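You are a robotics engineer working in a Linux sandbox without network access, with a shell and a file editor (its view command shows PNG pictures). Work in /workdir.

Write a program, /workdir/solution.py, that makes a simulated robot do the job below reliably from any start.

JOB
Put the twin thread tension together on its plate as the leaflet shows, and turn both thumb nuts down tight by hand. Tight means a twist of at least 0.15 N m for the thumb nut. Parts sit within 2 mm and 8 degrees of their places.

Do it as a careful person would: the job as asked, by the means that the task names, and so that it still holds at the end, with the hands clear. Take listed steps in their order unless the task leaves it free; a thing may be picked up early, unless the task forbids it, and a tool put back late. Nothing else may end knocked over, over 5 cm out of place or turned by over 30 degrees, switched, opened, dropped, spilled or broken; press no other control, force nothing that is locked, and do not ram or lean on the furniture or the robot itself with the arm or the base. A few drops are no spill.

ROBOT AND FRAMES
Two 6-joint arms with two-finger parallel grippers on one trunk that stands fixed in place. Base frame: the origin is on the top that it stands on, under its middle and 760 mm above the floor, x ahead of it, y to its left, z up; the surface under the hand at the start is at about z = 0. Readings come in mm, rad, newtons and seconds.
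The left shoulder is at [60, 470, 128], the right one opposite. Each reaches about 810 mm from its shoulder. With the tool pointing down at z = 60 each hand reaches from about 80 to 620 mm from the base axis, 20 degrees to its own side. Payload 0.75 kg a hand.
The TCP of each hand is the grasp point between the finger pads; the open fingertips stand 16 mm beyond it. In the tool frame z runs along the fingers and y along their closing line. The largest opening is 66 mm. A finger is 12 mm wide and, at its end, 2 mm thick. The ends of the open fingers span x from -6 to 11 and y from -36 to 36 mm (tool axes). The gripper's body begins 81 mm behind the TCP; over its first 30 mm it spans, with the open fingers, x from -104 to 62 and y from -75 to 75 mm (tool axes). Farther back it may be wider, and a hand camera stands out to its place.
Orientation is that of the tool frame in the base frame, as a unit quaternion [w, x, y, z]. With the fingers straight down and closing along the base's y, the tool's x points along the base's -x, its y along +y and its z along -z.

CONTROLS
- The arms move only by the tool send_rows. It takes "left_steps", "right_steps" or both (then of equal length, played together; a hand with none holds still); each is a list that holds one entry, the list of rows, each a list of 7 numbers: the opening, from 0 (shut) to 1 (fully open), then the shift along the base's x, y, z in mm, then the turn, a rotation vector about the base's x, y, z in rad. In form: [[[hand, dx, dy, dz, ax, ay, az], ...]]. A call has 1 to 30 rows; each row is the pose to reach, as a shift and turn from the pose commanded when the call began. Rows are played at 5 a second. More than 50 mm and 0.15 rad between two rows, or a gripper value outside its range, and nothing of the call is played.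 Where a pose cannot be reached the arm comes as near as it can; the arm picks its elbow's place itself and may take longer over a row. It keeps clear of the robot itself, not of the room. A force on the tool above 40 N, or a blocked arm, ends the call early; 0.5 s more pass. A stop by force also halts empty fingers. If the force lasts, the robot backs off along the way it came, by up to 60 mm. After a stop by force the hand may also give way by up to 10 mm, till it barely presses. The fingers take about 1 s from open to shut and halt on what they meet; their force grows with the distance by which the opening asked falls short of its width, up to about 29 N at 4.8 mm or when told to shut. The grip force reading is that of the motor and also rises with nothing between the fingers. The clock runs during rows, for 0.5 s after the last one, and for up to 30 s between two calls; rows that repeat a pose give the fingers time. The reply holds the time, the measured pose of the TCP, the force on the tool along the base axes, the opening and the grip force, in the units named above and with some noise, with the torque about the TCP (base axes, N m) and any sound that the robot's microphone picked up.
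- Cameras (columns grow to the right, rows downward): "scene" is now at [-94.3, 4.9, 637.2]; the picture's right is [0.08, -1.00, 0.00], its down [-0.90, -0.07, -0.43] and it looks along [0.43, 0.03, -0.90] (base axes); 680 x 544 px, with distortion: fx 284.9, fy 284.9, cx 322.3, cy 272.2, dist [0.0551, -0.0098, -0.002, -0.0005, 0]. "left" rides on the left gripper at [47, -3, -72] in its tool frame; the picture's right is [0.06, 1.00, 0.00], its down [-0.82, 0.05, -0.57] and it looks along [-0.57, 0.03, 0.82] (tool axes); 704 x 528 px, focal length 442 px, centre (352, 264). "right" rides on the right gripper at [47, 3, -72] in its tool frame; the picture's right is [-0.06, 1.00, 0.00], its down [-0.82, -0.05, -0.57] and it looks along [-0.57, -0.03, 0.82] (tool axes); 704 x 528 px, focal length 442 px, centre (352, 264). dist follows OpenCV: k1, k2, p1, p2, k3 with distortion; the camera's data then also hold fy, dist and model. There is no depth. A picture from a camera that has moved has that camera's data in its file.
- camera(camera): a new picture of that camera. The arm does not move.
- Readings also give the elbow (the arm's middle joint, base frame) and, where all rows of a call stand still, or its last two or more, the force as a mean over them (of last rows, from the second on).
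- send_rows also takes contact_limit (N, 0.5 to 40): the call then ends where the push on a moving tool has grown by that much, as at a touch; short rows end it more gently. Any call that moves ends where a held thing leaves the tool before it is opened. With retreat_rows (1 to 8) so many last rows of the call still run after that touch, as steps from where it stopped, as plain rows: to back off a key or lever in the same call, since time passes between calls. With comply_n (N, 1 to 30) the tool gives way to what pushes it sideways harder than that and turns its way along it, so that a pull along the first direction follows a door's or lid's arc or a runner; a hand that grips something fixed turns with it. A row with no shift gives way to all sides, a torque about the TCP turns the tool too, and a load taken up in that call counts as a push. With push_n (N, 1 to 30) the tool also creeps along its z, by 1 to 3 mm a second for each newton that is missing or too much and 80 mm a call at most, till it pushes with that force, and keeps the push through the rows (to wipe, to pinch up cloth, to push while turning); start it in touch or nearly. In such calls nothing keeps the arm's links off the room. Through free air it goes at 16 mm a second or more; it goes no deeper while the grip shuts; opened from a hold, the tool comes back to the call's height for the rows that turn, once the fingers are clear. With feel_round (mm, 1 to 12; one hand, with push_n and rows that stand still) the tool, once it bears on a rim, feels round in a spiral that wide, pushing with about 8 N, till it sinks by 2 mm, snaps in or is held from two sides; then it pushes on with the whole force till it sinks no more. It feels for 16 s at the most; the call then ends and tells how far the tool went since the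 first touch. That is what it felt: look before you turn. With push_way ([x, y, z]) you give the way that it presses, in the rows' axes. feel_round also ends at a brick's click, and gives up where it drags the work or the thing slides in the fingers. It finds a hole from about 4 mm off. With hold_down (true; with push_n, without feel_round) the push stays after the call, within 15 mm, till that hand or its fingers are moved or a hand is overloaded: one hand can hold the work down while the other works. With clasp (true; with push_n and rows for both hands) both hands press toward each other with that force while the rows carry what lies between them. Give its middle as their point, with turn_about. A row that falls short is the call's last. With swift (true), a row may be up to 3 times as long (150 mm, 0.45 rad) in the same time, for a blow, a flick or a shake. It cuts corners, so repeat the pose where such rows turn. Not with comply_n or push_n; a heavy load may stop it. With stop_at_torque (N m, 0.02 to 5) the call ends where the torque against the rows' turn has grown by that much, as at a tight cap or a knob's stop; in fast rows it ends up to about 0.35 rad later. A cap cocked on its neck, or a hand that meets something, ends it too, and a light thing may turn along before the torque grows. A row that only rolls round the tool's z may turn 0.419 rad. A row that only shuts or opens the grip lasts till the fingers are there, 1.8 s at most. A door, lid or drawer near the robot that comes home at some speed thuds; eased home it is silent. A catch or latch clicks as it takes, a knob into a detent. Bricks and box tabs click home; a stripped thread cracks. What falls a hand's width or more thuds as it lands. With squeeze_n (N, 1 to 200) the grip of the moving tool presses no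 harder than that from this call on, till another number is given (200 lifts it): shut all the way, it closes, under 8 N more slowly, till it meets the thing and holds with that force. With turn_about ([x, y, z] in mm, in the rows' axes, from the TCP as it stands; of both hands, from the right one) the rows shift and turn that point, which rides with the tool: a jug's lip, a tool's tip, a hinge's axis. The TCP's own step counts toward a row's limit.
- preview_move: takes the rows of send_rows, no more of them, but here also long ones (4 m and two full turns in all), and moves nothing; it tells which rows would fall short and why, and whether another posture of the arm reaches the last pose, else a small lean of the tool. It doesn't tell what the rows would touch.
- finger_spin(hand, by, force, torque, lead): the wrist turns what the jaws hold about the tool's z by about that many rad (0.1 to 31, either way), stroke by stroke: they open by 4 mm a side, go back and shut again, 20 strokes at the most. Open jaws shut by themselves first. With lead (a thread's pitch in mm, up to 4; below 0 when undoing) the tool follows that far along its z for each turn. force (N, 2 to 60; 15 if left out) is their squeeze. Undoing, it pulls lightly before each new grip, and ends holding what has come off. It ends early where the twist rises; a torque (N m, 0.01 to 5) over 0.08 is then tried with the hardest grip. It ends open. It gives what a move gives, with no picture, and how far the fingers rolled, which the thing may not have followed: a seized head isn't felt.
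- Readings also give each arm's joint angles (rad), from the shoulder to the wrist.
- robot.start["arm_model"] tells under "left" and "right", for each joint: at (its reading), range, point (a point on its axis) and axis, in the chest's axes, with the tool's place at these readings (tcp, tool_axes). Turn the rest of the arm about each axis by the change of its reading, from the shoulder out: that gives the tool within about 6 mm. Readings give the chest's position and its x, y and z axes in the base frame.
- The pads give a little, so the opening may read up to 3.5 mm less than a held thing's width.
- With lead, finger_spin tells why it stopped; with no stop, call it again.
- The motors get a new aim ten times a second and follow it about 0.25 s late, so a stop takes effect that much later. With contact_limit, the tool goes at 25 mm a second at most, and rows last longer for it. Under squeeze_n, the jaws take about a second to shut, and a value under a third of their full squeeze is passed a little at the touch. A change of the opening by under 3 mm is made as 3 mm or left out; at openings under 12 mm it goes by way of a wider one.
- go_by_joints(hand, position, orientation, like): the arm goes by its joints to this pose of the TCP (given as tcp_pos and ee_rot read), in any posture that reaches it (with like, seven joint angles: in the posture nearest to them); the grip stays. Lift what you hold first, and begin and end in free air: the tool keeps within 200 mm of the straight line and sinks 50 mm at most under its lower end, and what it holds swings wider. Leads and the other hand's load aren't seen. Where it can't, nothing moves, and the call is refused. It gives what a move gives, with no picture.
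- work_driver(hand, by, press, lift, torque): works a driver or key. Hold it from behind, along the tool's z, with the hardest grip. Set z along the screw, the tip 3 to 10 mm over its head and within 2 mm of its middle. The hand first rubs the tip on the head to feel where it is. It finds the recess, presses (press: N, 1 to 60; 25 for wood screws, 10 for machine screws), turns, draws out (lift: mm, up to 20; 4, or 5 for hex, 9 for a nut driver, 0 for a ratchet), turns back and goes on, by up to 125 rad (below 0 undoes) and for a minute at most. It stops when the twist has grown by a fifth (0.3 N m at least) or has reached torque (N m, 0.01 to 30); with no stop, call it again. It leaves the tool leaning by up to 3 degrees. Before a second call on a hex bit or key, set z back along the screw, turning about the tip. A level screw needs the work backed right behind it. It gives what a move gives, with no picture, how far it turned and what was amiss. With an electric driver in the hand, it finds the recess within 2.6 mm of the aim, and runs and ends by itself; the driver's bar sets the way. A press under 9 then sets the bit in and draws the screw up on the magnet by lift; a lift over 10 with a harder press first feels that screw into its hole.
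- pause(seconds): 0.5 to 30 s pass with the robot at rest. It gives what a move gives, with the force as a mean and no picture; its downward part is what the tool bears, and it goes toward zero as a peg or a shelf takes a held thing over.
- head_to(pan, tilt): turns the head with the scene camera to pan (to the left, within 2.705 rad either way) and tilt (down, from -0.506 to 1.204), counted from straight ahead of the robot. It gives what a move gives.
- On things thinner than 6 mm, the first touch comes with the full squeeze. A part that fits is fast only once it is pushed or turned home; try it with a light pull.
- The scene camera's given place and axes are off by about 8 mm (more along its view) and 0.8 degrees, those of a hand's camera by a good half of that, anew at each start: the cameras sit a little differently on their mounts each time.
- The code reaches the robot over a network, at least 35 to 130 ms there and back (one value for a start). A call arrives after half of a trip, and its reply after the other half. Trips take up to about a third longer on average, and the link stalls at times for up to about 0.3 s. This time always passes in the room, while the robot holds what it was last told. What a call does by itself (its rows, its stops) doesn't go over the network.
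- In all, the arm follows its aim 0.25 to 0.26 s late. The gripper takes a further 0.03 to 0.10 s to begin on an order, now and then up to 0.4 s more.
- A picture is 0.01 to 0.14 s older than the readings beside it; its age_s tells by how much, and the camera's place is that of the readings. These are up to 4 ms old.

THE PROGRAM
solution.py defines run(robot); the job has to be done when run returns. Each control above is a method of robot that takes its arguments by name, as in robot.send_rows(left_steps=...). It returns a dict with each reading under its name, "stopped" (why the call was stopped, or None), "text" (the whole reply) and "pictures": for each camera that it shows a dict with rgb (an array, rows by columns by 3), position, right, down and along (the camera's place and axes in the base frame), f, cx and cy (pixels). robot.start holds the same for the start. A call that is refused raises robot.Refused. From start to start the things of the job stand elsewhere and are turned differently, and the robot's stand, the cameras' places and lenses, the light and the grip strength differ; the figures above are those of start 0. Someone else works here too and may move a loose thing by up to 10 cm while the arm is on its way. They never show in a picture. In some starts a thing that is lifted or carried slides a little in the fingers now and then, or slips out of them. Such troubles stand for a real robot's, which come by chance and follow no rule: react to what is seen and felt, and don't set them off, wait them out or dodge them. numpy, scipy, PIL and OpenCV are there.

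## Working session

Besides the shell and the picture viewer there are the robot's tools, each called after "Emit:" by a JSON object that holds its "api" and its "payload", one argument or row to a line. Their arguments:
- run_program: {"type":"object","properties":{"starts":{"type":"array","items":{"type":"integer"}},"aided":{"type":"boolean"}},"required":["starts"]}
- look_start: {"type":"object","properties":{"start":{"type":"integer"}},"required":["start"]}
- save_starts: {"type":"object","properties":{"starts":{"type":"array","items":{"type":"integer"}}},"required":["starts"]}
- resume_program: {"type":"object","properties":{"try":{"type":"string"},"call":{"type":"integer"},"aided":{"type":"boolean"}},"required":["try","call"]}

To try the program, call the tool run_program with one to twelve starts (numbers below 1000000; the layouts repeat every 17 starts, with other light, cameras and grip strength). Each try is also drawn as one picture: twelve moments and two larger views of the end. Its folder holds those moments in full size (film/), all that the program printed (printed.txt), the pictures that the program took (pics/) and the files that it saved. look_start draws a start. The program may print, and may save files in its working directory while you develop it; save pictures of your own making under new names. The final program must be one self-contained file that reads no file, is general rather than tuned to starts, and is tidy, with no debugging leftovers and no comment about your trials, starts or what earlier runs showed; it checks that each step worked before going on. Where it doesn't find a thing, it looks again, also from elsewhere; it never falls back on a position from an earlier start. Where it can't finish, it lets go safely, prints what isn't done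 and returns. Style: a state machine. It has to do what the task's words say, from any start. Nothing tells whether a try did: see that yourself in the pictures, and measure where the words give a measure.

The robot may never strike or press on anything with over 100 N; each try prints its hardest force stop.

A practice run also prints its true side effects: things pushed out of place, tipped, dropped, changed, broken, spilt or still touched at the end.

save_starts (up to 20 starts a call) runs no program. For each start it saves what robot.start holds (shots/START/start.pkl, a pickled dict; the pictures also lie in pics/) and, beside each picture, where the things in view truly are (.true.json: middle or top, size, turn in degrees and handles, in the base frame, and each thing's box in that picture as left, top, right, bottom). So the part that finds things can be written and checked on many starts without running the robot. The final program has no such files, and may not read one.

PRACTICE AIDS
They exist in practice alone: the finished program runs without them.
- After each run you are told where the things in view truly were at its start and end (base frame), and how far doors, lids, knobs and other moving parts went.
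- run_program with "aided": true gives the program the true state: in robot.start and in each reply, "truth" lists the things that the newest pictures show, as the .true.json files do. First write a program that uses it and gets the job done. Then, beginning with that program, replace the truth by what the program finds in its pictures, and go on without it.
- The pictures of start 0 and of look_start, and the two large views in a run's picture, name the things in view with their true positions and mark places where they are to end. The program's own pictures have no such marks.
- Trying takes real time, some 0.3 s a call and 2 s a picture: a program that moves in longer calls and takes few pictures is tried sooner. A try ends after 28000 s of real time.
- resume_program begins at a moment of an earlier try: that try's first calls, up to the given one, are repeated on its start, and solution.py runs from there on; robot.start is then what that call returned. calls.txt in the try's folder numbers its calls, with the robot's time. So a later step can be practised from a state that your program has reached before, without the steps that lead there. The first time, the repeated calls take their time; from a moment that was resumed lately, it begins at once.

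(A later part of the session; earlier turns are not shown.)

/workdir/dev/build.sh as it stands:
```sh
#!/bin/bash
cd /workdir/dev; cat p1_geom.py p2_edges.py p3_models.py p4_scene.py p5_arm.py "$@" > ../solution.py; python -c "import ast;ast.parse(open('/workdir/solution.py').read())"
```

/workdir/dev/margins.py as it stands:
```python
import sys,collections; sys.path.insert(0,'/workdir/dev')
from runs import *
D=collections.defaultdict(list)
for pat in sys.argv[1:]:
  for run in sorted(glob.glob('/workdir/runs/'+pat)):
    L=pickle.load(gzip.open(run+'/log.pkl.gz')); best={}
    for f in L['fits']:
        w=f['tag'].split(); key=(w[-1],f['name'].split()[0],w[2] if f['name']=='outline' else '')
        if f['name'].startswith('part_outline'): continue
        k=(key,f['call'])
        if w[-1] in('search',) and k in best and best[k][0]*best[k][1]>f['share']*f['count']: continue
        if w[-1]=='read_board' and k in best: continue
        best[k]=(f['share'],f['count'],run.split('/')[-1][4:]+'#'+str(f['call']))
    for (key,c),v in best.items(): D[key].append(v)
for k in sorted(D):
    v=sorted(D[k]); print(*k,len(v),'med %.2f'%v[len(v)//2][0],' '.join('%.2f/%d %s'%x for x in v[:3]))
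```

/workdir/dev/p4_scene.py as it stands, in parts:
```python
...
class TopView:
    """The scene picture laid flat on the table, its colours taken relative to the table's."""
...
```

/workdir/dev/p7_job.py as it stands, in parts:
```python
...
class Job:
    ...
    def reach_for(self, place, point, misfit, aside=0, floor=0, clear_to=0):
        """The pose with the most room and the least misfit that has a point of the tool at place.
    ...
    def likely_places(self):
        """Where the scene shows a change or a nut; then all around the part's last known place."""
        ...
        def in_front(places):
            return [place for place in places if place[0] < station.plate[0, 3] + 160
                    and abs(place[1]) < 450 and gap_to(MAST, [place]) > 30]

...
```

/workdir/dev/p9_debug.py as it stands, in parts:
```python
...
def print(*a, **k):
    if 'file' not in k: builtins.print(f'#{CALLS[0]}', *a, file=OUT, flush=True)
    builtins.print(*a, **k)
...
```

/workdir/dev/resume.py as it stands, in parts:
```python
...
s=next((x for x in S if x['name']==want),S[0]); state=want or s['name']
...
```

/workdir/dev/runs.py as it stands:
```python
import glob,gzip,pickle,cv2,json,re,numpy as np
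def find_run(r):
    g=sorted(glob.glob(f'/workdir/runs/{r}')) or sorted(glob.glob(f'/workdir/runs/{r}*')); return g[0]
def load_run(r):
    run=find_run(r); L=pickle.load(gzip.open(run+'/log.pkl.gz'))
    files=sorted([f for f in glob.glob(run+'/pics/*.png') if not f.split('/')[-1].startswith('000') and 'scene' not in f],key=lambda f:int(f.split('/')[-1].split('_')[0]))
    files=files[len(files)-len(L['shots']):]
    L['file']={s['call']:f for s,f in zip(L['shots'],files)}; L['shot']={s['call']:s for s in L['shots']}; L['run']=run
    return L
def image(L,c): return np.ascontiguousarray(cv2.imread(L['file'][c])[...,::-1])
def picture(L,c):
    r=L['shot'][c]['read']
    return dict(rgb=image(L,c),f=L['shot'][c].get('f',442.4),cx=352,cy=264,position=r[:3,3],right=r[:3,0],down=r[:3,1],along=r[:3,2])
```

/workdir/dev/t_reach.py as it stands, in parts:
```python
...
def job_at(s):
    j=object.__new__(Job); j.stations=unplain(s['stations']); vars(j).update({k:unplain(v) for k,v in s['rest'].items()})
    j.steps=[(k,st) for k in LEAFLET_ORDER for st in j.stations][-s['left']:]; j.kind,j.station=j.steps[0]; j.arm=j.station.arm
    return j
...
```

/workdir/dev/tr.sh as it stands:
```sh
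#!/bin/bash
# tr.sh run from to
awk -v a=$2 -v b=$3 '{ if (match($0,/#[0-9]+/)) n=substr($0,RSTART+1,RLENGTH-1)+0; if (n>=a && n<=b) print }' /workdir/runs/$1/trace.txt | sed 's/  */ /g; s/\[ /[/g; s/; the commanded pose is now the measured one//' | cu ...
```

```bash
cd /workdir; sed -i 's/gap_to(MAST, \[place\]) > 30/gap_to(MAST, place[None]) > 30/' dev/p7_job.py
cat > dev/t_places.py <<'E'
"""offline: likely_places for the last recorded search state of each run"""
import sys; sys.path.insert(0,'/workdir/dev')
from t_reach import *
for r in sorted(glob.glob('/workdir/runs/'+sys.argv[1])):
    L=load_run(r.split('/')[-1]); s=[s for s in L['states'] if s['name']=='search'][-1]; j=job_at(s)
    f=sorted([f for f in glob.glob(r+'/pics/*_scene.png')],key=lambda f:int(f.split('/')[-1].split('_')[0]))[-1]
    j.view=j.earlier=TopView(dict(L['scenes'][-1],rgb=np.ascontiguousarray(cv2.imread(f)[...,::-1])))
    out=[]
    for m in range(3): j.misses=m; out.append(j.likely_places())
    txt=''
    for p in out[0][:2]:
        for aside in (1.2*j.station.side,0):
            q=j.reach_for(p,(-45,0,145),partial(askew,Z),aside); txt+=' y%.1f l%.1f'%(math.atan2(-q[0,1],q[1,1]),math.asin(q[2,0]))
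    print(r[-7:],[len(o) for o in out],np.array(out[0])[:,:2].round().tolist(),txt)
E
python dev/t_places.py '023_*'; grep -E "^==" runs/023_start54/trace.txt | tail -4; python dev/resume.py 023_start54 $(grep -E "^==" runs/023_start54/trace.txt | tail -1 | sed 's/== #\([0-9]*\).*/\1/') search; tail -3 runs/023_start54/calls.txt | cut -c1-150
```

```text
start51 [3, 11, 24] [[134.0, 112.0], [160.0, -292.0], [220.0, 370.0]]  y-0.5 l0.0 y-1.4 l0.0 y-0.2 l0.0 y-1.4 l0.0
start52 [3, 11, 24] [[160.0, 28.0], [292.0, -252.0], [220.0, 370.0]]  y-1.0 l0.0 y-1.3 l0.0 y-0.1 l0.0 y-1.3 l0.0
start53 [3, 11, 25] [[74.0, 79.0], [174.0, -407.0], [220.0, 370.0]]  y-1.8 l-0.2 y-1.8 l-0.2 y-0.2 l0.0 y-1.4 l0.0
start54 [3, 11, 24] [[306.0, 85.0], [142.0, -221.0], [220.0, 370.0]]  y0.2 l0.0 y-1.5 l0.0 y-0.3 l0.0 y-1.5 l0.0
start55 [3, 11, 25] [[190.0, 77.0], [246.0, -393.0], [220.0, 370.0]]  y-0.1 l0.0 y-1.3 l0.0 y-0.2 l0.0 y-1.4 l0.0
start56 [3, 11, 25] [[295.0, 304.0], [89.0, -338.0], [220.0, 370.0]]  y0.6 l0.0 y-0.6 l0.0 y-0.3 l0.0 y-1.5 l0.0
start57 [3, 11, 24] [[283.0, 150.0], [301.0, -346.0], [220.0, 370.0]]  y0.2 l0.0 y-1.0 l0.0 y-0.1 l0.0 y-1.6 l0.0
start58 [3, 11, 24] [[37.0, 297.0], [91.0, -213.0], [220.0, 370.0]]  y-0.5 l0.0 y-1.7 l0.0 y-0.3 l0.0 y-1.5 l0.0
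start59 [3, 11, 25] [[231.0, 276.0], [61.0, -332.0], [220.0, 370.0]]  y0.4 l0.0 y-0.8 l0.0 y-0.4 l0.0 y-1.6 l0.0
start60 [3, 11, 24] [[29.0, 157.0], [259.0, -363.0], [220.0, 370.0]]  y-0.5 l0.0 y-1.7 l0.0 y-0.1 l0.0 y-1.3 l0.0
start61 [3, 11, 25] [[331.0, 236.0], [199.0, -370.0], [220.0, 370.0]]  y0.5 l0.0 y-0.7 l0.0 y-0.2 l0.0 y-1.4 l0.0
start62 [3, 11, 25] [[136.0, 290.0], [292.0, -386.0], [220.0, 370.0]]  y0.0 l0.0 y-1.2 l0.0 y-0.1 l0.0 y-1.3 l0.0
== #285 left thumb nut park t=465.6
== #286 left thumb nut survey t=465.6
== #288 left thumb nut find_boards t=465.6
== #288 left thumb nut search t=465.6
['find_boards', 'search']
286 533.9 s send_rows
287 535.0 s head_to
288 535.1 s camera
```

Emit:
{"api": "resume_program", "payload": {
  "try": "023_start54",
  "call": 288
}}

```text
start 54: the program ran to its end; ended at 1136 s after 296 calls; force stops 0; side effects: none; picture: runs/024_start54/film.png
truly, at the start (base frame, mm): felt pad middle [216.0, 261.0, 24.0], turned -90.0 degrees; tension disc middle [216.0, 331.0, 24.0], turned -90.0 degrees; tension disc middle [286.0, 260.0, 24.0], turned -90.0 degrees; tension spring middle [286.0, 330.0, 33.0], turned -90.0 degrees; felt pad middle [287.0, -158.0, 24.0], turned -101.0 degrees; tension disc middle [232.0, -75.0, 24.0], turned -101.0 degrees; tension disc middle [301.0, -89.0, 24.0], turned -101.0 degrees; tension spring middle [218.0, -144.0, 33.0], turned -101.0 degrees; thumb nut middle [305.0, 90.0, 8.0], turned -7.0 degrees; thumb nut middle [142.0, -218.0, 8.0], turned 68.0 degrees; peg board middle [260.0, -117.0, 14.0], turned -101.0 degrees; leaflet middle [496.0, 93.0, 133.0], turned -96.0 degrees; peg board middle [251.0, 295.0, 14.0], turned -90.0 degrees
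truly, at the end (base frame, mm): felt pad middle [230.0, 116.0, 48.0], turned 48.0 degrees; tension disc middle [230.0, 116.0, 56.0], turned -83.0 degrees; tension disc middle [230.0, 116.0, 52.0], turned 5.0 degrees; tension spring middle [230.0, 116.0, 69.0], turned 1.0 degrees; felt pad middle [230.0, 44.0, 48.0], turned 170.0 degrees; tension disc middle [230.0, 44.0, 56.0], turned 133.0 degrees; tension disc middle [230.0, 44.0, 52.0], turned 165.0 degrees; tension spring middle [230.0, 44.0, 69.0], turned 179.0 degrees; thumb nut middle [230.0, 116.0, 87.0], turned 104.0 degrees; thumb nut middle [230.0, 44.0, 87.0], turned -33.0 degrees; peg board middle [251.0, 295.0, 14.0], turned -90.0 degrees; large red heel lift middle [187.0, -580.0, 23.0], turned -90.0 degrees; leaflet middle [399.0, -590.0, 133.0], turned -90.0 degrees; peg board middle [261.0, -114.0, 14.0], turned -102.0 degrees; large brown heel lift middle [185.0, -670.0, 23.0], turned -90.0 degrees; lift board middle [188.0, -670.0, 10.0], turned -90.0 degrees
cpu 146 calls 584
```

```bash
cd /workdir; dev/tr.sh 024_start54 288 330 170 | sed 's/daim.*lead \[[^]]*\]//' | grep -v "fit outline.*tilt.* [0-9][0-9][0-9]*$" | head -48
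```

```text
== #288 left thumb nut search t=535.1
 #289 REACH [305.82 85.48 0. ] yaw 0.20 lean 0.00
 #290 l move n=16  at [263. 75.3 144.6] F [-5.1 11.7 -4. ] w 65.7 err [1.33 -1.3 -0.38]
 #292 REACH [305.88 90.35 7.07] yaw -1.45 lean 0.00
 #293 l move n=22  at [300.9 134.4 152.8] F [0.4 -0.3 -3.9] w 65.7 err [0.6 -0.63 0
 #294 RECOGNISE near [305.82 85.48 0. ] (array([304.32, 89.96, -1.95]), array([0., 0., 1.]))
== #294 left thumb nut take t=575.8
 #295 REACH [304.32 89.96 5.55] yaw -2.80 lean 0.00
 #296 l move n=21  at [301.4 87.7 60.7] F [1.5 -1.3 3.9] w 44.7 err [0.24 -1.08 0.19]
 #297 fit outline 0.84/53 at [305.04 89.99 -1.05] moved [0.72 0.03 0.9 ] tilt [0.04 -0.01] 0
 #298 l move n=6  at [302.8 87.6 23.5] F [0.8 -1.3 4.7] w 44.7 err [0.96 -1.27 0.05]
 #299 fit outline 0.77/54 at [304.95 89.64 -1.98] moved [-0.1 -0.34 -0.94] tilt [0.09 -0.06] 0
 #300 l nudge n=2  at [302.7 89.6 16.6] F [-0.2 0.5 4.2] w 44.7 err 
 #301 l nudge n=2  at [300.8 88.7 16.2] F [1.8 -0.9 3.4] w 44.7 err 
 #302 l set_f n=1  at [300.5 88.5 16.1] F [-2. 3.1 5.6] w 27.6 err 
 #303 fit outline 0.86/46 at [304.29 89.99 -2.05] moved [-0.66 0.35 -0.07] tilt [0.07 -0.48] 0
 #304 l move n=6  at [302.2 85.9 36.8] F [0.4 0.7 -7.3] w 27.6 err [1.67 -2.58 0.71]
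== #304 left thumb nut bring t=595.2
 #306 l move n=38  at [234.1 113.4 133.2] F [5.5 -10.5 0.5] w 27.6 err [-0.66 -1.7 -0.14]
 #307 fit outline 0.83/48 at [229.82 113.68 115.25] moved [-0.18 0.04 0.17] tilt [0.09 -1.04] 1
 #307 fit plate_outline 0.92/121 at [228.91 82.09 -1.62] moved [-0.19 0.88 0.12] tilt [0.48 -1.12] 1
 #307 OFFSET [-1.23 -2.15 27.83] tilt [-0.39 0.07] grip [4.26 0.07 17.96] [0.07 -0.3 ]
== #307 left thumb nut thread t=604.4
 #308 l move n=4  at [234.1 115. 111.6] F [0.3 -1.9 4.4] w 27.6 err [-1.32 -0.84 -0.78]
 #309 l nudge n=2  at [235.2 117.9 109. ] F [-4.4 6.7 -1.4] w 27.6 err 
 #310 l nudge n=2  at [235.1 117. 108.6] F [-2.7 7.7 0.2] w 27.6 err 
 #311 fit outline 0.89/49 at [230.34 117.48 90.89] moved [-0.14 -0.05 0.16] tilt [1.21 -1.63] 2
 #311 fit plate_outline 0.91/99 at [228.49 81.59 -1.63] moved [-0.41 -0.5 -0.01] tilt [0.61 -1.04] 1
 #311 OFFSET [-0.42 1.57 3.46] tilt [0.62 -0.57] grip [4.41 0.03 17.8 ] [-0.15 -0.21]
 #312 l nudge n=2  at [235.3 114. 108.7] F [-1.1 2.3 1.6] w 27.6 err 
 #313 fit outline 0.84/50 at [230.61 114.33 90.98] moved [-0.04 0.04 0.02] tilt [0.99 -1.08] 1
 #313 fit plate_outline 0.93/102 at [228.95 81.82 -1.56] moved [0.46 0.23 0.07] tilt [0.5 -1.07] 1
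 #313 OFFSET [-0.31 -1.76 3.53] tilt [0.49 0. ] grip [4.45 0.06 17.78] [-0.28 -0.34]
 #314 l nudge n=2  at [236.1 115.6 108.4] F [0.3 -2. 1.6] w 27.6 err 
 #315 fit outline 0.83/47 at [231.25 115.94 90.8 ] moved [-0.09 -0.03 0.1 ] tilt [1.38 -1.19] 2
 #315 fit plate_outline 0.91/98 at [228.66 81.38 -1.49] moved [-0.29 -0.44 0.06] tilt [0.58 -0.95] 1
 #315 OFFSET [0.44 0.12 3.33] tilt [0.81 -0.22] grip [4.54 0.03 17.68] [-0.43 -0.23]
 #316 l nudge n=2  at [236.3 116.9 104.5] F [-1.8 2.7 1.2] w 27.6 err 
 #317 fit outline 0.80/47 at [231.82 117.6 86.46] moved [0.41 0.14 -0.44] tilt [0.75 -2.25] 2
 #317 fit plate_outline 0.90/89 at [228.82 81.46 -1.61] moved [0.16 0.08 -0.12] tilt [0.53 -0.93] 1
 #317 OFFSET [0.92 1.63 -0.9 ] tilt [0.26 -1.31] grip [4.12 0.16 18.11] [0.31 -0.6 ]
 #318 l nudge n=2  at [235.5 115.8 102.5] F [-1.5 1.2 1.5] w 27.7 err 
 #319 fit outline 0.84/48 at [230.58 116.27 84.66] moved [-0.33 -0.31 0.16] tilt [0.73 -0.98] 1
 #319 fit plate_outline 0.90/89 at [228.42 81.43 -1.43] moved [-0.4 -0.03 0.18] tilt [0.55 -0.93] 1
 #319 OFFSET [0.08 0.26 -2.87] tilt [0.18 -0.04] grip [4.45 -0.14 17.95] [0.67 0.91]
== #319 left thumb nut start_nut t=622.0
 #320 l ease n=1  at [235.5 115.8 102.4] F [-2.2 5. -6. ] w 27.7 err 
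 #321 l set_f n=1  at [235.2 115.3 102.8] F [-1.6 4.1 -1.5] w 43.7 err 
```

```bash
cd /workdir; rm -f dev/r_state.py; dev/build.sh p7_job.py p9_debug.py
```

```text
(no output)
```

Emit:
{"api": "run_program", "payload": {
  "starts": [63,64,65,66,67,68,69,70,72,74,75,77]
}}

```text
start 63: the program ran to its end; ended at 1117 s after 603 calls; force stops 0; side effects: none; picture: runs/025_start63/film.png
truly, at the start (base frame, mm): felt pad middle [201.0, 144.0, 24.0], turned -113.0 degrees; tension disc middle [228.0, 208.0, 24.0], turned -113.0 degrees; tension disc middle [265.0, 116.0, 24.0], turned -113.0 degrees; tension spring middle [292.0, 181.0, 33.0], turned -113.0 degrees; felt pad middle [319.0, -286.0, 24.0], turned -90.0 degrees; tension disc middle [250.0, -216.0, 24.0], turned -90.0 degrees; tension disc middle [320.0, -216.0, 24.0], turned -90.0 degrees; tension spring middle [249.0, -286.0, 33.0], turned -90.0 degrees; thumb nut middle [119.0, 259.0, 8.0], turned 92.0 degrees; thumb nut middle [45.0, -283.0, 8.0], turned 160.0 degrees; peg board middle [285.0, -251.0, 14.0], turned -90.0 degrees; peg board middle [246.0, 162.0, 14.0], turned -113.0 degrees; leaflet middle [521.0, -35.0, 133.0], turned -102.0 degrees
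truly, at the end (base frame, mm): felt pad middle [280.0, -34.0, 48.0], turned -51.0 degrees; tension disc middle [280.0, -34.0, 56.0], turned -43.0 degrees; tension disc middle [280.0, -34.0, 52.0], turned -43.0 degrees; tension spring middle [280.0, -34.0, 69.0], turned -30.0 degrees; felt pad middle [280.0, -106.0, 48.0], turned 162.0 degrees; tension disc middle [280.0, -106.0, 56.0], turned -138.0 degrees; tension disc middle [280.0, -106.0, 52.0], turned -176.0 degrees; tension spring middle [280.0, -106.0, 69.0], turned -101.0 degrees; thumb nut middle [280.0, -34.0, 87.0], turned 86.0 degrees; thumb nut middle [280.0, -106.0, 87.0], turned 40.0 degrees; peg board middle [285.0, -251.0, 14.0], turned -90.0 degrees; peg board middle [246.0, 162.0, 14.0], turned -113.0 degrees; leaflet middle [449.0, -740.0, 133.0], turned -90.0 degrees
cpu 320 calls 603

start 64: the program ran to its end; ended at 1055 s after 560 calls; force stops 0; side effects: none; picture: runs/025_start64/film.png
truly, at the start (base frame, mm): felt pad middle [219.0, 263.0, 24.0], turned -104.0 degrees; tension disc middle [236.0, 331.0, 24.0], turned -104.0 degrees; tension disc middle [287.0, 247.0, 24.0], turned -104.0 degrees; tension spring middle [304.0, 315.0, 33.0], turned -104.0 degrees; felt pad middle [312.0, -207.0, 24.0], turned -105.0 degrees; tension disc middle [263.0, -120.0, 24.0], turned -105.0 degrees; tension disc middle [330.0, -139.0, 24.0], turned -105.0 degrees; tension spring middle [244.0, -188.0, 33.0], turned -105.0 degrees; thumb nut middle [162.0, 123.0, 8.0], turned -88.0 degrees; thumb nut middle [68.0, -247.0, 8.0], turned 87.0 degrees; peg board middle [287.0, -164.0, 14.0], turned -105.0 degrees; peg board middle [261.0, 289.0, 14.0], turned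 -104.0 degrees; leaflet middle [521.0, 83.0, 133.0], turned -96.0 degrees
truly, at the end (base frame, mm): felt pad middle [280.0, 66.0, 48.0], turned -47.0 degrees; tension disc middle [280.0, 66.0, 56.0], turned -90.0 degrees; tension disc middle [280.0, 67.0, 52.0], turned -32.0 degrees; tension spring middle [280.0, 66.0, 69.0], turned -11.0 degrees; felt pad middle [280.0, -6.0, 48.0], turned 165.0 degrees; tension disc middle [280.0, -6.0, 56.0], turned 134.0 degrees; tension disc middle [280.0, -6.0, 52.0], turned 161.0 degrees; tension spring middle [280.0, -6.0, 69.0], turned 178.0 degrees; thumb nut middle [280.0, 66.0, 87.0], turned 16.0 degrees; thumb nut middle [280.0, -6.0, 87.0], turned -58.0 degrees; peg board middle [262.0, 289.0, 14.0], turned -104.0 degrees; peg board middle [287.0, -164.0, 14.0], turned -105.0 degrees; large red heel lift middle [237.0, -630.0, 23.0], turned -90.0 degrees; leaflet middle [449.0, -640.0, 133.0], turned -90.0 degrees; large brown heel lift middle [235.0, -720.0, 23.0], turned -90.0 degrees; lift board middle [238.0, -720.0, 10.0], turned -90.0 degrees
cpu 310 calls 560

start 65: the program ran to its end; ended at 1105 s after 584 calls; force stops 0; side effects: none; picture: runs/025_start65/film.png
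truly, at the start (base frame, mm): felt pad middle [50.0, 235.0, 24.0], turned -129.0 degrees; tension disc middle [94.0, 289.0, 24.0], turned -129.0 degrees; tension disc middle [104.0, 191.0, 24.0], turned -129.0 degrees; tension spring middle [149.0, 245.0, 33.0], turned -129.0 degrees; felt pad middle [249.0, -237.0, 24.0], turned -83.0 degrees; tension disc middle [171.0, -176.0, 24.0], turned -83.0 degrees; tension disc middle [240.0, -168.0, 24.0], turned -83.0 degrees; tension spring middle [179.0, -246.0, 33.0], turned -83.0 degrees; thumb nut middle [274.0, 430.0, 8.0], turned 49.0 degrees; thumb nut middle [165.0, -346.0, 8.0], turned 169.0 degrees; leaflet middle [399.0, -640.0, 133.0], turned -90.0 degrees; large red heel lift middle [187.0, -630.0, 23.0], turned -90.0 degrees; peg board middle [99.0, 240.0, 14.0], turned -129.0 degrees; lift board middle [188.0, -720.0, 10.0], turned -90.0 degrees; peg board middle [210.0, -207.0, 14.0], turned -83.0 degrees; leaflet middle [489.0, -60.0, 133.0], turned -79.0 degrees
truly, at the end (base frame, mm): felt pad middle [230.0, 66.0, 48.0], turned -51.0 degrees; tension disc middle [230.0, 66.0, 56.0], turned -48.0 degrees; tension disc middle [230.0, 66.0, 52.0], turned -47.0 degrees; tension spring middle [230.0, 66.0, 69.0], turned -42.0 degrees; felt pad middle [230.0, -6.0, 48.0], turned 174.0 degrees; tension disc middle [230.0, -6.0, 56.0], turned -140.0 degrees; tension disc middle [230.0, -6.0, 52.0], turned 173.0 degrees; tension spring middle [230.0, -5.0, 69.0], turned -176.0 degrees; thumb nut middle [230.0, 66.0, 87.0], turned 179.0 degrees; thumb nut middle [230.0, -6.0, 87.0], turned 76.0 degrees; peg board middle [210.0, -207.0, 14.0], turned -83.0 degrees; peg board middle [99.0, 240.0, 14.0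], turned -129.0 degrees; large red heel lift middle [187.0, -630.0, 23.0], turned -90.0 degrees; leaflet middle [399.0, -640.0, 133.0], turned -90.0 degrees; large brown heel lift middle [185.0, -720.0, 23.0], turned -90.0 degrees; lift board middle [188.0, -720.0, 10.0], turned -90.0 degrees
left thumb nut: it is not home
cpu 319 calls 584

start 66: the program ran to its end; ended at 1079 s after 562 calls; force stops 0; side effects: none; picture: runs/025_start66/film.png
truly, at the start (base frame, mm): felt pad middle [198.0, 152.0, 24.0], turned -74.0 degrees; tension disc middle [178.0, 219.0, 24.0], turned -74.0 degrees; tension disc middle [265.0, 172.0, 24.0], turned -74.0 degrees; tension spring middle [246.0, 239.0, 33.0], turned -74.0 degrees; felt pad middle [171.0, -294.0, 24.0], turned -119.0 degrees; tension disc middle [143.0, -199.0, 24.0], turned -119.0 degrees; tension disc middle [205.0, -232.0, 24.0], turned -119.0 degrees; tension spring middle [110.0, -260.0, 33.0], turned -119.0 degrees; thumb nut middle [185.0, 309.0, 8.0], turned -31.0 degrees; thumb nut middle [258.0, -376.0, 8.0], turned 141.0 degrees; peg board middle [222.0, 195.0, 14.0], turned -74.0 degrees; leaflet middle [507.0, -86.0, 133.0], turned -92.0 degrees; peg board middle [157.0, -246.0, 14.0], turned -119.0 degrees
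truly, at the end (base frame, mm): felt pad middle [230.0, 16.0, 48.0], turned 46.0 degrees; tension disc middle [230.0, 16.0, 56.0], turned 2.0 degrees; tension disc middle [230.0, 16.0, 52.0], turned 16.0 degrees; tension spring middle [230.0, 15.0, 69.0], turned 9.0 degrees; felt pad middle [230.0, -56.0, 48.0], turned -139.0 degrees; tension disc middle [230.0, -56.0, 56.0], turned 137.0 degrees; tension disc middle [230.0, -56.0, 52.0], turned -132.0 degrees; tension spring middle [230.0, -56.0, 69.0], turned -176.0 degrees; thumb nut middle [230.0, 16.0, 87.0], turned -18.0 degrees; thumb nut middle [230.0, -56.0, 87.0], turned 8.0 degrees; peg board middle [157.0, -246.0, 14.0], turned -119.0 degrees; peg board middle [222.0, 195.0, 14.0], turned -73.0 degrees; large red heel lift middle [187.0, -680.0, 23.0], turned -90.0 degrees; leaflet middle [399.0, -690.0, 133.0], turned -90.0 degrees; leaflet middle [507.0, -86.0, 133.0], turned -92.0 degrees; large brown heel lift middle [185.0, -770.0, 23.0], turned -90.0 degrees
cpu 309 calls 562

start 67: the program ran to its end; ended at 1094 s after 589 calls; force stops 0; side effects: none; picture: runs/025_start67/film.png
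truly, at the start (base frame, mm): felt pad middle [209.0, 157.0, 24.0], turned -83.0 degrees; tension disc middle [200.0, 226.0, 24.0], turned -83.0 degrees; tension disc middle [278.0, 165.0, 24.0], turned -83.0 degrees; tension spring middle [270.0, 234.0, 33.0], turned -83.0 degrees; felt pad middle [201.0, -115.0, 24.0], turned -62.0 degrees; tension disc middle [106.0, -86.0, 24.0], turned -62.0 degrees; tension disc middle [168.0, -53.0, 24.0], turned -62.0 degrees; tension spring middle [139.0, -148.0, 33.0], turned -62.0 degrees; thumb nut middle [126.0, 179.0, 8.0], turned 48.0 degrees; thumb nut middle [208.0, -443.0, 8.0], turned 127.0 degrees; peg board middle [153.0, -100.0, 14.0], turned -62.0 degrees; leaflet middle [537.0, -139.0, 133.0], turned -81.0 degrees; peg board middle [239.0, 195.0, 14.0], turned -83.0 degrees
truly, at the end (base frame, mm): felt pad middle [280.0, 16.0, 48.0], turned 42.0 degrees; tension disc middle [280.0, 16.0, 56.0], turned 38.0 degrees; tension disc middle [281.0, 16.0, 52.0], turned 43.0 degrees; tension spring middle [280.0, 15.0, 69.0], turned -31.0 degrees; felt pad middle [280.0, -56.0, 48.0], turned -50.0 degrees; tension disc middle [280.0, -57.0, 56.0], turned -118.0 degrees; tension disc middle [280.0, -56.0, 52.0], turned -135.0 degrees; tension spring middle [280.0, -56.0, 69.0], turned -97.0 degrees; thumb nut middle [280.0, 16.0, 87.0], turned 152.0 degrees; thumb nut middle [280.0, -56.0, 87.0], turned 77.0 degrees; peg board middle [239.0, 196.0, 14.0], turned -83.0 degrees; peg board middle [154.0, -98.0, 14.0], turned -62.0 degrees; large red heel lift middle [237.0, -680.0, 23.0], turned -90.0 degrees; leaflet middle [537.0, -139.0, 133.0], turned -81.0 degrees; leaflet middle [449.0, -690.0, 133.0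], turned -90.0 degrees; large brown heel lift middle [235.0, -770.0, 23.0], turned -90.0 degrees
cpu 331 calls 589

start 68: the program ran to its end; ended at 1104 s after 564 calls; force stops 0; side effects: none; picture: runs/025_start68/film.png
truly, at the start (base frame, mm): felt pad middle [163.0, 237.0, 24.0], turned -92.0 degrees; tension disc middle [165.0, 307.0, 24.0], turned -92.0 degrees; tension disc middle [233.0, 235.0, 24.0], turned -92.0 degrees; tension spring middle [235.0, 305.0, 33.0], turned -92.0 degrees; felt pad middle [263.0, -183.0, 24.0], turned -76.0 degrees; tension disc middle [178.0, -133.0, 24.0], turned -76.0 degrees; tension disc middle [246.0, -115.0, 24.0], turned -76.0 degrees; tension spring middle [195.0, -200.0, 33.0], turned -76.0 degrees; thumb nut middle [133.0, 111.0, 8.0], turned 0.0 degrees; thumb nut middle [153.0, -292.0, 8.0], turned 61.0 degrees; leaflet middle [457.0, 20.0, 133.0], turned -99.0 degrees; peg board middle [220.0, -158.0, 14.0], turned -76.0 degrees; peg board middle [199.0, 271.0, 14.0], turned -92.0 degrees
truly, at the end (base frame, mm): felt pad middle [230.0, 66.0, 48.0], turned 45.0 degrees; tension disc middle [230.0, 66.0, 56.0], turned -43.0 degrees; tension disc middle [230.0, 66.0, 52.0], turned 6.0 degrees; tension spring middle [229.0, 66.0, 69.0], turned 26.0 degrees; felt pad middle [230.0, -6.0, 48.0], turned -166.0 degrees; tension disc middle [229.0, -6.0, 56.0], turned -130.0 degrees; tension disc middle [230.0, -6.0, 52.0], turned 131.0 degrees; tension spring middle [230.0, -6.0, 69.0], turned -97.0 degrees; thumb nut middle [230.0, 66.0, 87.0], turned 95.0 degrees; thumb nut middle [230.0, -6.0, 87.0], turned -39.0 degrees; peg board middle [199.0, 271.0, 14.0], turned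 -92.0 degrees; peg board middle [221.0, -157.0, 14.0], turned -76.0 degrees; large red heel lift middle [187.0, -630.0, 23.0], turned -90.0 degrees; leaflet middle [399.0, -640.0, 133.0], turned -90.0 degrees; large brown heel lift middle [185.0, -720.0, 23.0], turned -90.0 degrees; lift board middle [188.0, -720.0, 10.0], turned -90.0 degrees
cpu 327 calls 564

start 69: the program ran to its end; ended at 1079 s after 575 calls; force stops 0; side effects: none; picture: runs/025_start69/film.png
truly, at the start (base frame, mm): felt pad middle [82.0, 133.0, 24.0], turned -119.0 degrees; tension disc middle [117.0, 194.0, 24.0], turned -119.0 degrees; tension disc middle [144.0, 99.0, 24.0], turned -119.0 degrees; tension spring middle [178.0, 160.0, 33.0], turned -119.0 degrees; felt pad middle [193.0, -280.0, 24.0], turned -97.0 degrees; tension disc middle [132.0, -202.0, 24.0], turned -97.0 degrees; tension disc middle [202.0, -211.0, 24.0], turned -97.0 degrees; tension spring middle [124.0, -272.0, 33.0], turned -97.0 degrees; thumb nut middle [154.0, 27.0, 8.0], turned -90.0 degrees; thumb nut middle [286.0, -247.0, 8.0], turned 2.0 degrees; leaflet middle [478.0, 22.0, 133.0], turned -81.0 degrees; peg board middle [130.0, 146.0, 14.0], turned -119.0 degrees; peg board middle [163.0, -241.0, 14.0], turned -97.0 degrees
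truly, at the end (base frame, mm): felt pad middle [230.0, 16.0, 48.0], turned -94.0 degrees; tension disc middle [230.0, 16.0, 56.0], turned -43.0 degrees; tension disc middle [230.0, 16.0, 52.0], turned -43.0 degrees; tension spring middle [230.0, 16.0, 69.0], turned -81.0 degrees; felt pad middle [229.0, -56.0, 48.0], turned -135.0 degrees; tension disc middle [230.0, -56.0, 56.0], turned 135.0 degrees; tension disc middle [230.0, -56.0, 52.0], turned -134.0 degrees; tension spring middle [231.0, -56.0, 69.0], turned -179.0 degrees; thumb nut middle [230.0, 16.0, 87.0], turned -97.0 degrees; thumb nut middle [230.0, -56.0, 87.0], turned 178.0 degrees; peg board middle [162.0, -242.0, 14.0], turned -97.0 degrees; peg board middle [130.0, 147.0, 14.0], turned -119.0 degrees; large red heel lift middle [187.0, -680.0, 23.0], turned -90.0 degrees; leaflet middle [399.0, -690.0, 133.0], turned -90.0 degrees; large brown heel lift middle [185.0, -770.0, 23.0], turned -90.0 degrees; lift board middle [188.0, -770.0, 10.0], turned -90.0 degrees
cpu 315 calls 575

start 70: the program ran to its end; ended at 1108 s after 598 calls; force stops 0; side effects: none; picture: runs/025_start70/film.png
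truly, at the start (base frame, mm): felt pad middle [227.0, 137.0, 24.0], turned -84.0 degrees; tension disc middle [221.0, 207.0, 24.0], turned -84.0 degrees; tension disc middle [297.0, 144.0, 24.0], turned -84.0 degrees; tension spring middle [290.0, 213.0, 33.0], turned -84.0 degrees; felt pad middle [306.0, -341.0, 24.0], turned -99.0 degrees; tension disc middle [249.0, -260.0, 24.0], turned -99.0 degrees; tension disc middle [318.0, -272.0, 24.0], turned -99.0 degrees; tension spring middle [237.0, -329.0, 33.0], turned -99.0 degrees; thumb nut middle [77.0, 86.0, 8.0], turned 87.0 degrees; thumb nut middle [187.0, -410.0, 8.0], turned -47.0 degrees; leaflet middle [497.0, 4.0, 133.0], turned -80.0 degrees; peg board middle [278.0, -300.0, 14.0], turned -99.0 degrees; peg board middle [259.0, 175.0, 14.0], turned -84.0 degrees
truly, at the end (base frame, mm): felt pad middle [280.0, -34.0, 48.0], turned 43.0 degrees; tension disc middle [280.0, -34.0, 56.0], turned 41.0 degrees; tension disc middle [280.0, -34.0, 52.0], turned 6.0 degrees; tension spring middle [280.0, -34.0, 69.0], turned 1.0 degrees; felt pad middle [280.0, -106.0, 48.0], turned 171.0 degrees; tension disc middle [280.0, -106.0, 56.0], turned -133.0 degrees; tension disc middle [280.0, -106.0, 52.0], turned 169.0 degrees; tension spring middle [280.0, -106.0, 69.0], turned -99.0 degrees; thumb nut middle [280.0, -34.0, 87.0], turned 11.0 degrees; thumb nut middle [280.0, -106.0, 87.0], turned -95.0 degrees; peg board middle [278.0, -300.0, 14.0], turned -99.0 degrees; peg board middle [259.0, 175.0, 14.0], turned -85.0 degrees; large red heel lift middle [237.0, -730.0, 23.0], turned -90.0 degrees; leaflet middle [449.0, -740.0, 133.0], turned -90.0 degrees
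cpu 320 calls 598

start 72: the program ran to its end; ended at 1079 s after 564 calls; force stops 0; side effects: none; picture: runs/025_start72/film.png
truly, at the start (base frame, mm): felt pad middle [138.0, 235.0, 24.0], turned -98.0 degrees; tension disc middle [148.0, 304.0, 24.0], turned -98.0 degrees; tension disc middle [207.0, 225.0, 24.0], turned -98.0 degrees; tension spring middle [217.0, 294.0, 33.0], turned -98.0 degrees; felt pad middle [205.0, -195.0, 24.0], turned -129.0 degrees; tension disc middle [195.0, -97.0, 24.0], turned -129.0 degrees; tension disc middle [249.0, -141.0, 24.0], turned -129.0 degrees; tension spring middle [151.0, -152.0, 33.0], turned -129.0 degrees; thumb nut middle [183.0, 79.0, 8.0], turned -88.0 degrees; thumb nut middle [248.0, -397.0, 8.0], turned -97.0 degrees; peg board middle [178.0, 265.0, 14.0], turned -98.0 degrees; peg board middle [200.0, -146.0, 14.0], turned -129.0 degrees; leaflet middle [537.0, -21.0, 133.0], turned -77.0 degrees
truly, at the end (base frame, mm): felt pad middle [280.0, 66.0, 48.0], turned -43.0 degrees; tension disc middle [280.0, 66.0, 56.0], turned -41.0 degrees; tension disc middle [280.0, 66.0, 52.0], turned -41.0 degrees; tension spring middle [280.0, 66.0, 69.0], turned -86.0 degrees; felt pad middle [280.0, -6.0, 48.0], turned -137.0 degrees; tension disc middle [280.0, -6.0, 56.0], turned 133.0 degrees; tension disc middle [280.0, -6.0, 52.0], turned -137.0 degrees; tension spring middle [280.0, -6.0, 69.0], turned 143.0 degrees; thumb nut middle [280.0, 66.0, 87.0], turned 27.0 degrees; thumb nut middle [280.0, -6.0, 87.0], turned -142.0 degrees; peg board middle [178.0, 265.0, 14.0], turned -98.0 degrees; peg board middle [200.0, -146.0, 14.0], turned -129.0 degrees; large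 red heel lift middle [237.0, -630.0, 23.0], turned -90.0 degrees; leaflet middle [449.0, -640.0, 133.0], turned -90.0 degrees; lift board middle [238.0, -720.0, 10.0], turned -90.0 degrees
cpu 314 calls 564

start 74: the program ran to its end; ended at 1094 s after 592 calls; force stops 0; side effects: none; picture: runs/025_start74/film.png
truly, at the start (base frame, mm): felt pad middle [92.0, 172.0, 24.0], turned -81.0 degrees; tension disc middle [81.0, 241.0, 24.0], turned -81.0 degrees; tension disc middle [162.0, 183.0, 24.0], turned -81.0 degrees; tension spring middle [150.0, 252.0, 33.0], turned -81.0 degrees; felt pad middle [218.0, -216.0, 24.0], turned -81.0 degrees; tension disc middle [138.0, -158.0, 24.0], turned -81.0 degrees; tension disc middle [207.0, -147.0, 24.0], turned -81.0 degrees; tension spring middle [149.0, -227.0, 33.0], turned -81.0 degrees; thumb nut middle [288.0, 151.0, 8.0], turned -94.0 degrees; thumb nut middle [305.0, -343.0, 8.0], turned 73.0 degrees; leaflet middle [451.0, -21.0, 133.0], turned -97.0 degrees; peg board middle [178.0, -187.0, 14.0], turned -81.0 degrees; peg board middle [121.0, 212.0, 14.0], turned -81.0 degrees
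truly, at the end (base frame, mm): felt pad middle [230.0, 66.0, 48.0], turned 47.0 degrees; tension disc middle [230.0, 66.0, 56.0], turned 44.0 degrees; tension disc middle [230.0, 66.0, 52.0], turned -45.0 degrees; tension spring middle [230.0, 66.0, 69.0], turned -2.0 degrees; felt pad middle [230.0, -6.0, 48.0], turned -140.0 degrees; tension disc middle [230.0, -6.0, 56.0], turned 133.0 degrees; tension disc middle [230.0, -6.0, 52.0], turned -138.0 degrees; tension spring middle [230.0, -6.0, 69.0], turned -141.0 degrees; thumb nut middle [230.0, 66.0, 87.0], turned -43.0 degrees; thumb nut middle [230.0, -6.0, 87.0], turned -96.0 degrees; peg board middle [178.0, -187.0, 14.0], turned -81.0 degrees; peg board middle [121.0, 212.0, 14.0], turned -81.0 degrees; large red heel lift middle [187.0, -630.0, 23.0], turned -90.0 degrees; leaflet middle [399.0, -640.0, 133.0], turned -90.0 degrees; large brown heel lift middle [185.0, -720.0, 23.0], turned -90.0 degrees; lift board middle [188.0, -720.0, 10.0], turned -90.0 degrees
cpu 310 calls 592

start 75: the program ran to its end; ended at 1095 s after 545 calls; force stops 0; side effects: none; picture: runs/025_start75/film.png
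truly, at the start (base frame, mm): felt pad middle [155.0, 216.0, 24.0], turned -85.0 degrees; tension disc middle [149.0, 286.0, 24.0], turned -85.0 degrees; tension disc middle [225.0, 222.0, 24.0], turned -85.0 degrees; tension spring middle [219.0, 291.0, 33.0], turned -85.0 degrees; felt pad middle [262.0, -271.0, 24.0], turned -113.0 degrees; tension disc middle [225.0, -179.0, 24.0], turned -113.0 degrees; tension disc middle [289.0, -206.0, 24.0], turned -113.0 degrees; tension spring middle [198.0, -244.0, 33.0], turned -113.0 degrees; thumb nut middle [30.0, 294.0, 8.0], turned 90.0 degrees; thumb nut middle [89.0, -217.0, 8.0], turned -49.0 degrees; leaflet middle [479.0, 141.0, 133.0], turned -84.0 degrees; peg board middle [243.0, -225.0, 14.0], turned -113.0 degrees; peg board middle [187.0, 254.0, 14.0], turned -85.0 degrees
truly, at the end (base frame, mm): felt pad middle [230.0, 66.0, 48.0], turned 48.0 degrees; tension disc middle [230.0, 66.0, 56.0], turned 33.0 degrees; tension disc middle [230.0, 66.0, 52.0], turned -4.0 degrees; tension spring middle [230.0, 66.0, 69.0], turned -2.0 degrees; felt pad middle [230.0, -6.0, 48.0], turned 163.0 degrees; tension disc middle [230.0, -6.0, 56.0], turned 134.0 degrees; tension disc middle [230.0, -6.0, 52.0], turned 158.0 degrees; tension spring middle [230.0, -6.0, 69.0], turned -179.0 degrees; thumb nut middle [230.0, 66.0, 87.0], turned 144.0 degrees; thumb nut middle [230.0, -6.0, 87.0], turned -173.0 degrees; peg board middle [187.0, 254.0, 14.0], turned -85.0 degrees; peg board middle [244.0, -225.0, 14.0], turned -113.0 degrees; large red heel lift middle [187.0, -630.0, 23.0], turned -90.0 degrees; leaflet middle [399.0, -640.0, 133.0], turned -90.0 degrees; leaflet middle [479.0, 141.0, 133.0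], turned -84.0 degrees; large brown heel lift middle [185.0, -720.0, 23.0], turned -90.0 degrees
cpu 310 calls 545

start 77: the program ran to its end; ended at 1098 s after 561 calls; force stops 0; side effects: none; picture: runs/025_start77/film.png
truly, at the start (base frame, mm): felt pad middle [199.0, 189.0, 24.0], turned -81.0 degrees; tension disc middle [188.0, 259.0, 24.0], turned -81.0 degrees; tension disc middle [268.0, 201.0, 24.0], turned -81.0 degrees; tension spring middle [257.0, 270.0, 33.0], turned -81.0 degrees; felt pad middle [203.0, -235.0, 24.0], turned -90.0 degrees; tension disc middle [133.0, -165.0, 24.0], turned -90.0 degrees; tension disc middle [203.0, -165.0, 24.0], turned -90.0 degrees; tension spring middle [133.0, -235.0, 33.0], turned -90.0 degrees; thumb nut middle [29.0, 159.0, 8.0], turned 148.0 degrees; thumb nut middle [258.0, -358.0, 8.0], turned 68.0 degrees; peg board middle [228.0, 230.0, 14.0], turned -81.0 degrees; leaflet middle [462.0, 31.0, 133.0], turned -84.0 degrees; peg board middle [168.0, -200.0, 14.0], turned -90.0 degrees
truly, at the end (base frame, mm): felt pad middle [230.0, 16.0, 48.0], turned 46.0 degrees; tension disc middle [229.0, 16.0, 56.0], turned 35.0 degrees; tension disc middle [230.0, 16.0, 52.0], turned 8.0 degrees; tension spring middle [229.0, 16.0, 69.0], turned 12.0 degrees; felt pad middle [230.0, -56.0, 48.0], turned -139.0 degrees; tension disc middle [230.0, -56.0, 56.0], turned 140.0 degrees; tension disc middle [230.0, -56.0, 52.0], turned -130.0 degrees; tension spring middle [230.0, -56.0, 69.0], turned -175.0 degrees; thumb nut middle [230.0, 16.0, 87.0], turned 146.0 degrees; thumb nut middle [230.0, -56.0, 87.0], turned -45.0 degrees; peg board middle [229.0, 230.0, 14.0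], turned -80.0 degrees; peg board middle [168.0, -200.0, 14.0], turned -90.0 degrees; large red heel lift middle [187.0, -680.0, 23.0], turned -90.0 degrees; leaflet middle [399.0, -690.0, 133.0], turned -90.0 degrees; leaflet middle [462.0, 31.0, 133.0], turned -84.0 degrees; lift board middle [188.0, -770.0, 10.0], turned -90.0 degrees
cpu 314 calls 561
```

```bash
cd /workdir; ls; ls dev; wc -l dev/p*.py; python dev/margins.py '025_*' 2>&1 | tail -60
```

```text
dev
pics
runs
shots
solution.py
start0
build.sh
calib.py
common.py
e1.py
e10.py
e2.py
e3.py
e4.py
e5.py
e6.py
e7.py
e8.py
e9.py
kin.py
margins.py
mkresume.py
mont.py
old
p1_geom.py
p2_edges.py
p3_models.py
p4_scene.py
p5_arm.py
p7_job.py
p9_debug.py
plot.py
resume.py
runs.py
show.py
t_board.py
t_coil.py
t_drop.py
t_fit.py
t_found.py
t_peg.py
t_places.py
t_reach.py
t_rec.py
t_scene.py
t_top.py
tr.sh
viz.py
x1.py
x2.py
x3.py
xlib.py
   55 dev/p1_geom.py
  246 dev/p2_edges.py
  153 dev/p3_models.py
   76 dev/p4_scene.py
  247 dev/p5_arm.py
  494 dev/p7_job.py
  106 dev/p9_debug.py
   25 dev/plot.py
 1402 total
bring outline disc 48 med 0.98 0.92/46 start74#205 0.92/47 start77#105 0.94/53 start65#126
bring outline nut 24 med 0.89 0.83/42 start69#457 0.85/50 start77#444 0.85/52 start74#312
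bring outline pad 24 med 1.00 0.96/43 start75#62 0.96/44 start70#27 0.96/46 start64#24
bring outline spring 24 med 0.92 0.83/66 start74#273 0.89/75 start69#240 0.89/73 start64#237
bring plate_outline  120 med 0.85 0.63/91 start74#273 0.68/115 start74#132 0.68/120 start69#206
check outline disc 48 med 0.81 0.73/39 start74#220 0.73/46 start63#239 0.73/50 start65#139
check outline nut 25 med 0.82 0.75/62 start72#421 0.79/62 start66#414 0.80/65 start67#430
check outline pad 24 med 0.91 0.88/53 start72#40 0.88/53 start75#75 0.89/53 start64#39
check outline spring 24 med 0.83 0.73/64 start72#250 0.76/67 start77#256 0.78/62 start66#278
check plate_outline  121 med 0.91 0.85/244 start74#220 0.86/248 start69#180 0.86/247 start67#188
find_plate <lambda>  24 med 1.00 0.99/227 start68#44 0.99/227 start65#44 0.99/229 start67#44
find_plate plate_outline  24 med 0.97 0.87/313 start69#44 0.90/345 start75#47 0.91/350 start70#48
lower outline disc 48 med 0.90 0.83/46 start64#170 0.85/43 start75#198 0.85/46 start69#218
lower outline pad 24 med 0.84 0.75/32 start70#85 0.78/34 start75#70 0.80/36 start65#69
lower outline spring 24 med 0.97 0.92/80 start63#299 0.93/81 start69#251 0.94/85 start68#278
read_board board_outline  96 med 1.00 0.97/153 start63#11 0.97/132 start69#81 0.97/133 start69#144
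run_down outline nut 315 med 0.85 0.72/45 start70#346 0.76/54 start69#468 0.77/65 start65#536
run_down plate_outline  315 med 0.94 0.69/65 start70#379 0.72/53 start63#550 0.79/52 start69#385
take outline disc 144 med 0.95 0.74/42 start74#195 0.79/47 start66#183 0.83/51 start68#118
take outline nut 72 med 0.90 0.68/50 start74#300 0.74/45 start65#298 0.77/48 start70#323
take outline pad 72 med 1.00 0.96/44 start72#58 0.96/43 start74#60 0.97/58 start70#55
take outline spring 72 med 0.93 0.80/63 start70#283 0.83/60 start69#231 0.83/58 start72#228
thread outline disc 210 med 0.97 0.85/47 start77#107 0.87/48 start77#142 0.87/46 start64#212
thread outline nut 98 med 0.87 0.75/43 start70#335 0.76/44 start77#318 0.77/42 start70#333
thread outline pad 111 med 1.00 0.61/25 start75#34 0.88/39 start70#83 0.92/41 start72#33
thread outline spring 99 med 0.96 0.88/77 start65#266 0.90/76 start65#268 0.90/77 start65#270
thread plate_outline  518 med 0.88 0.77/60 start74#140 0.78/76 start64#243 0.78/77 start70#268
```

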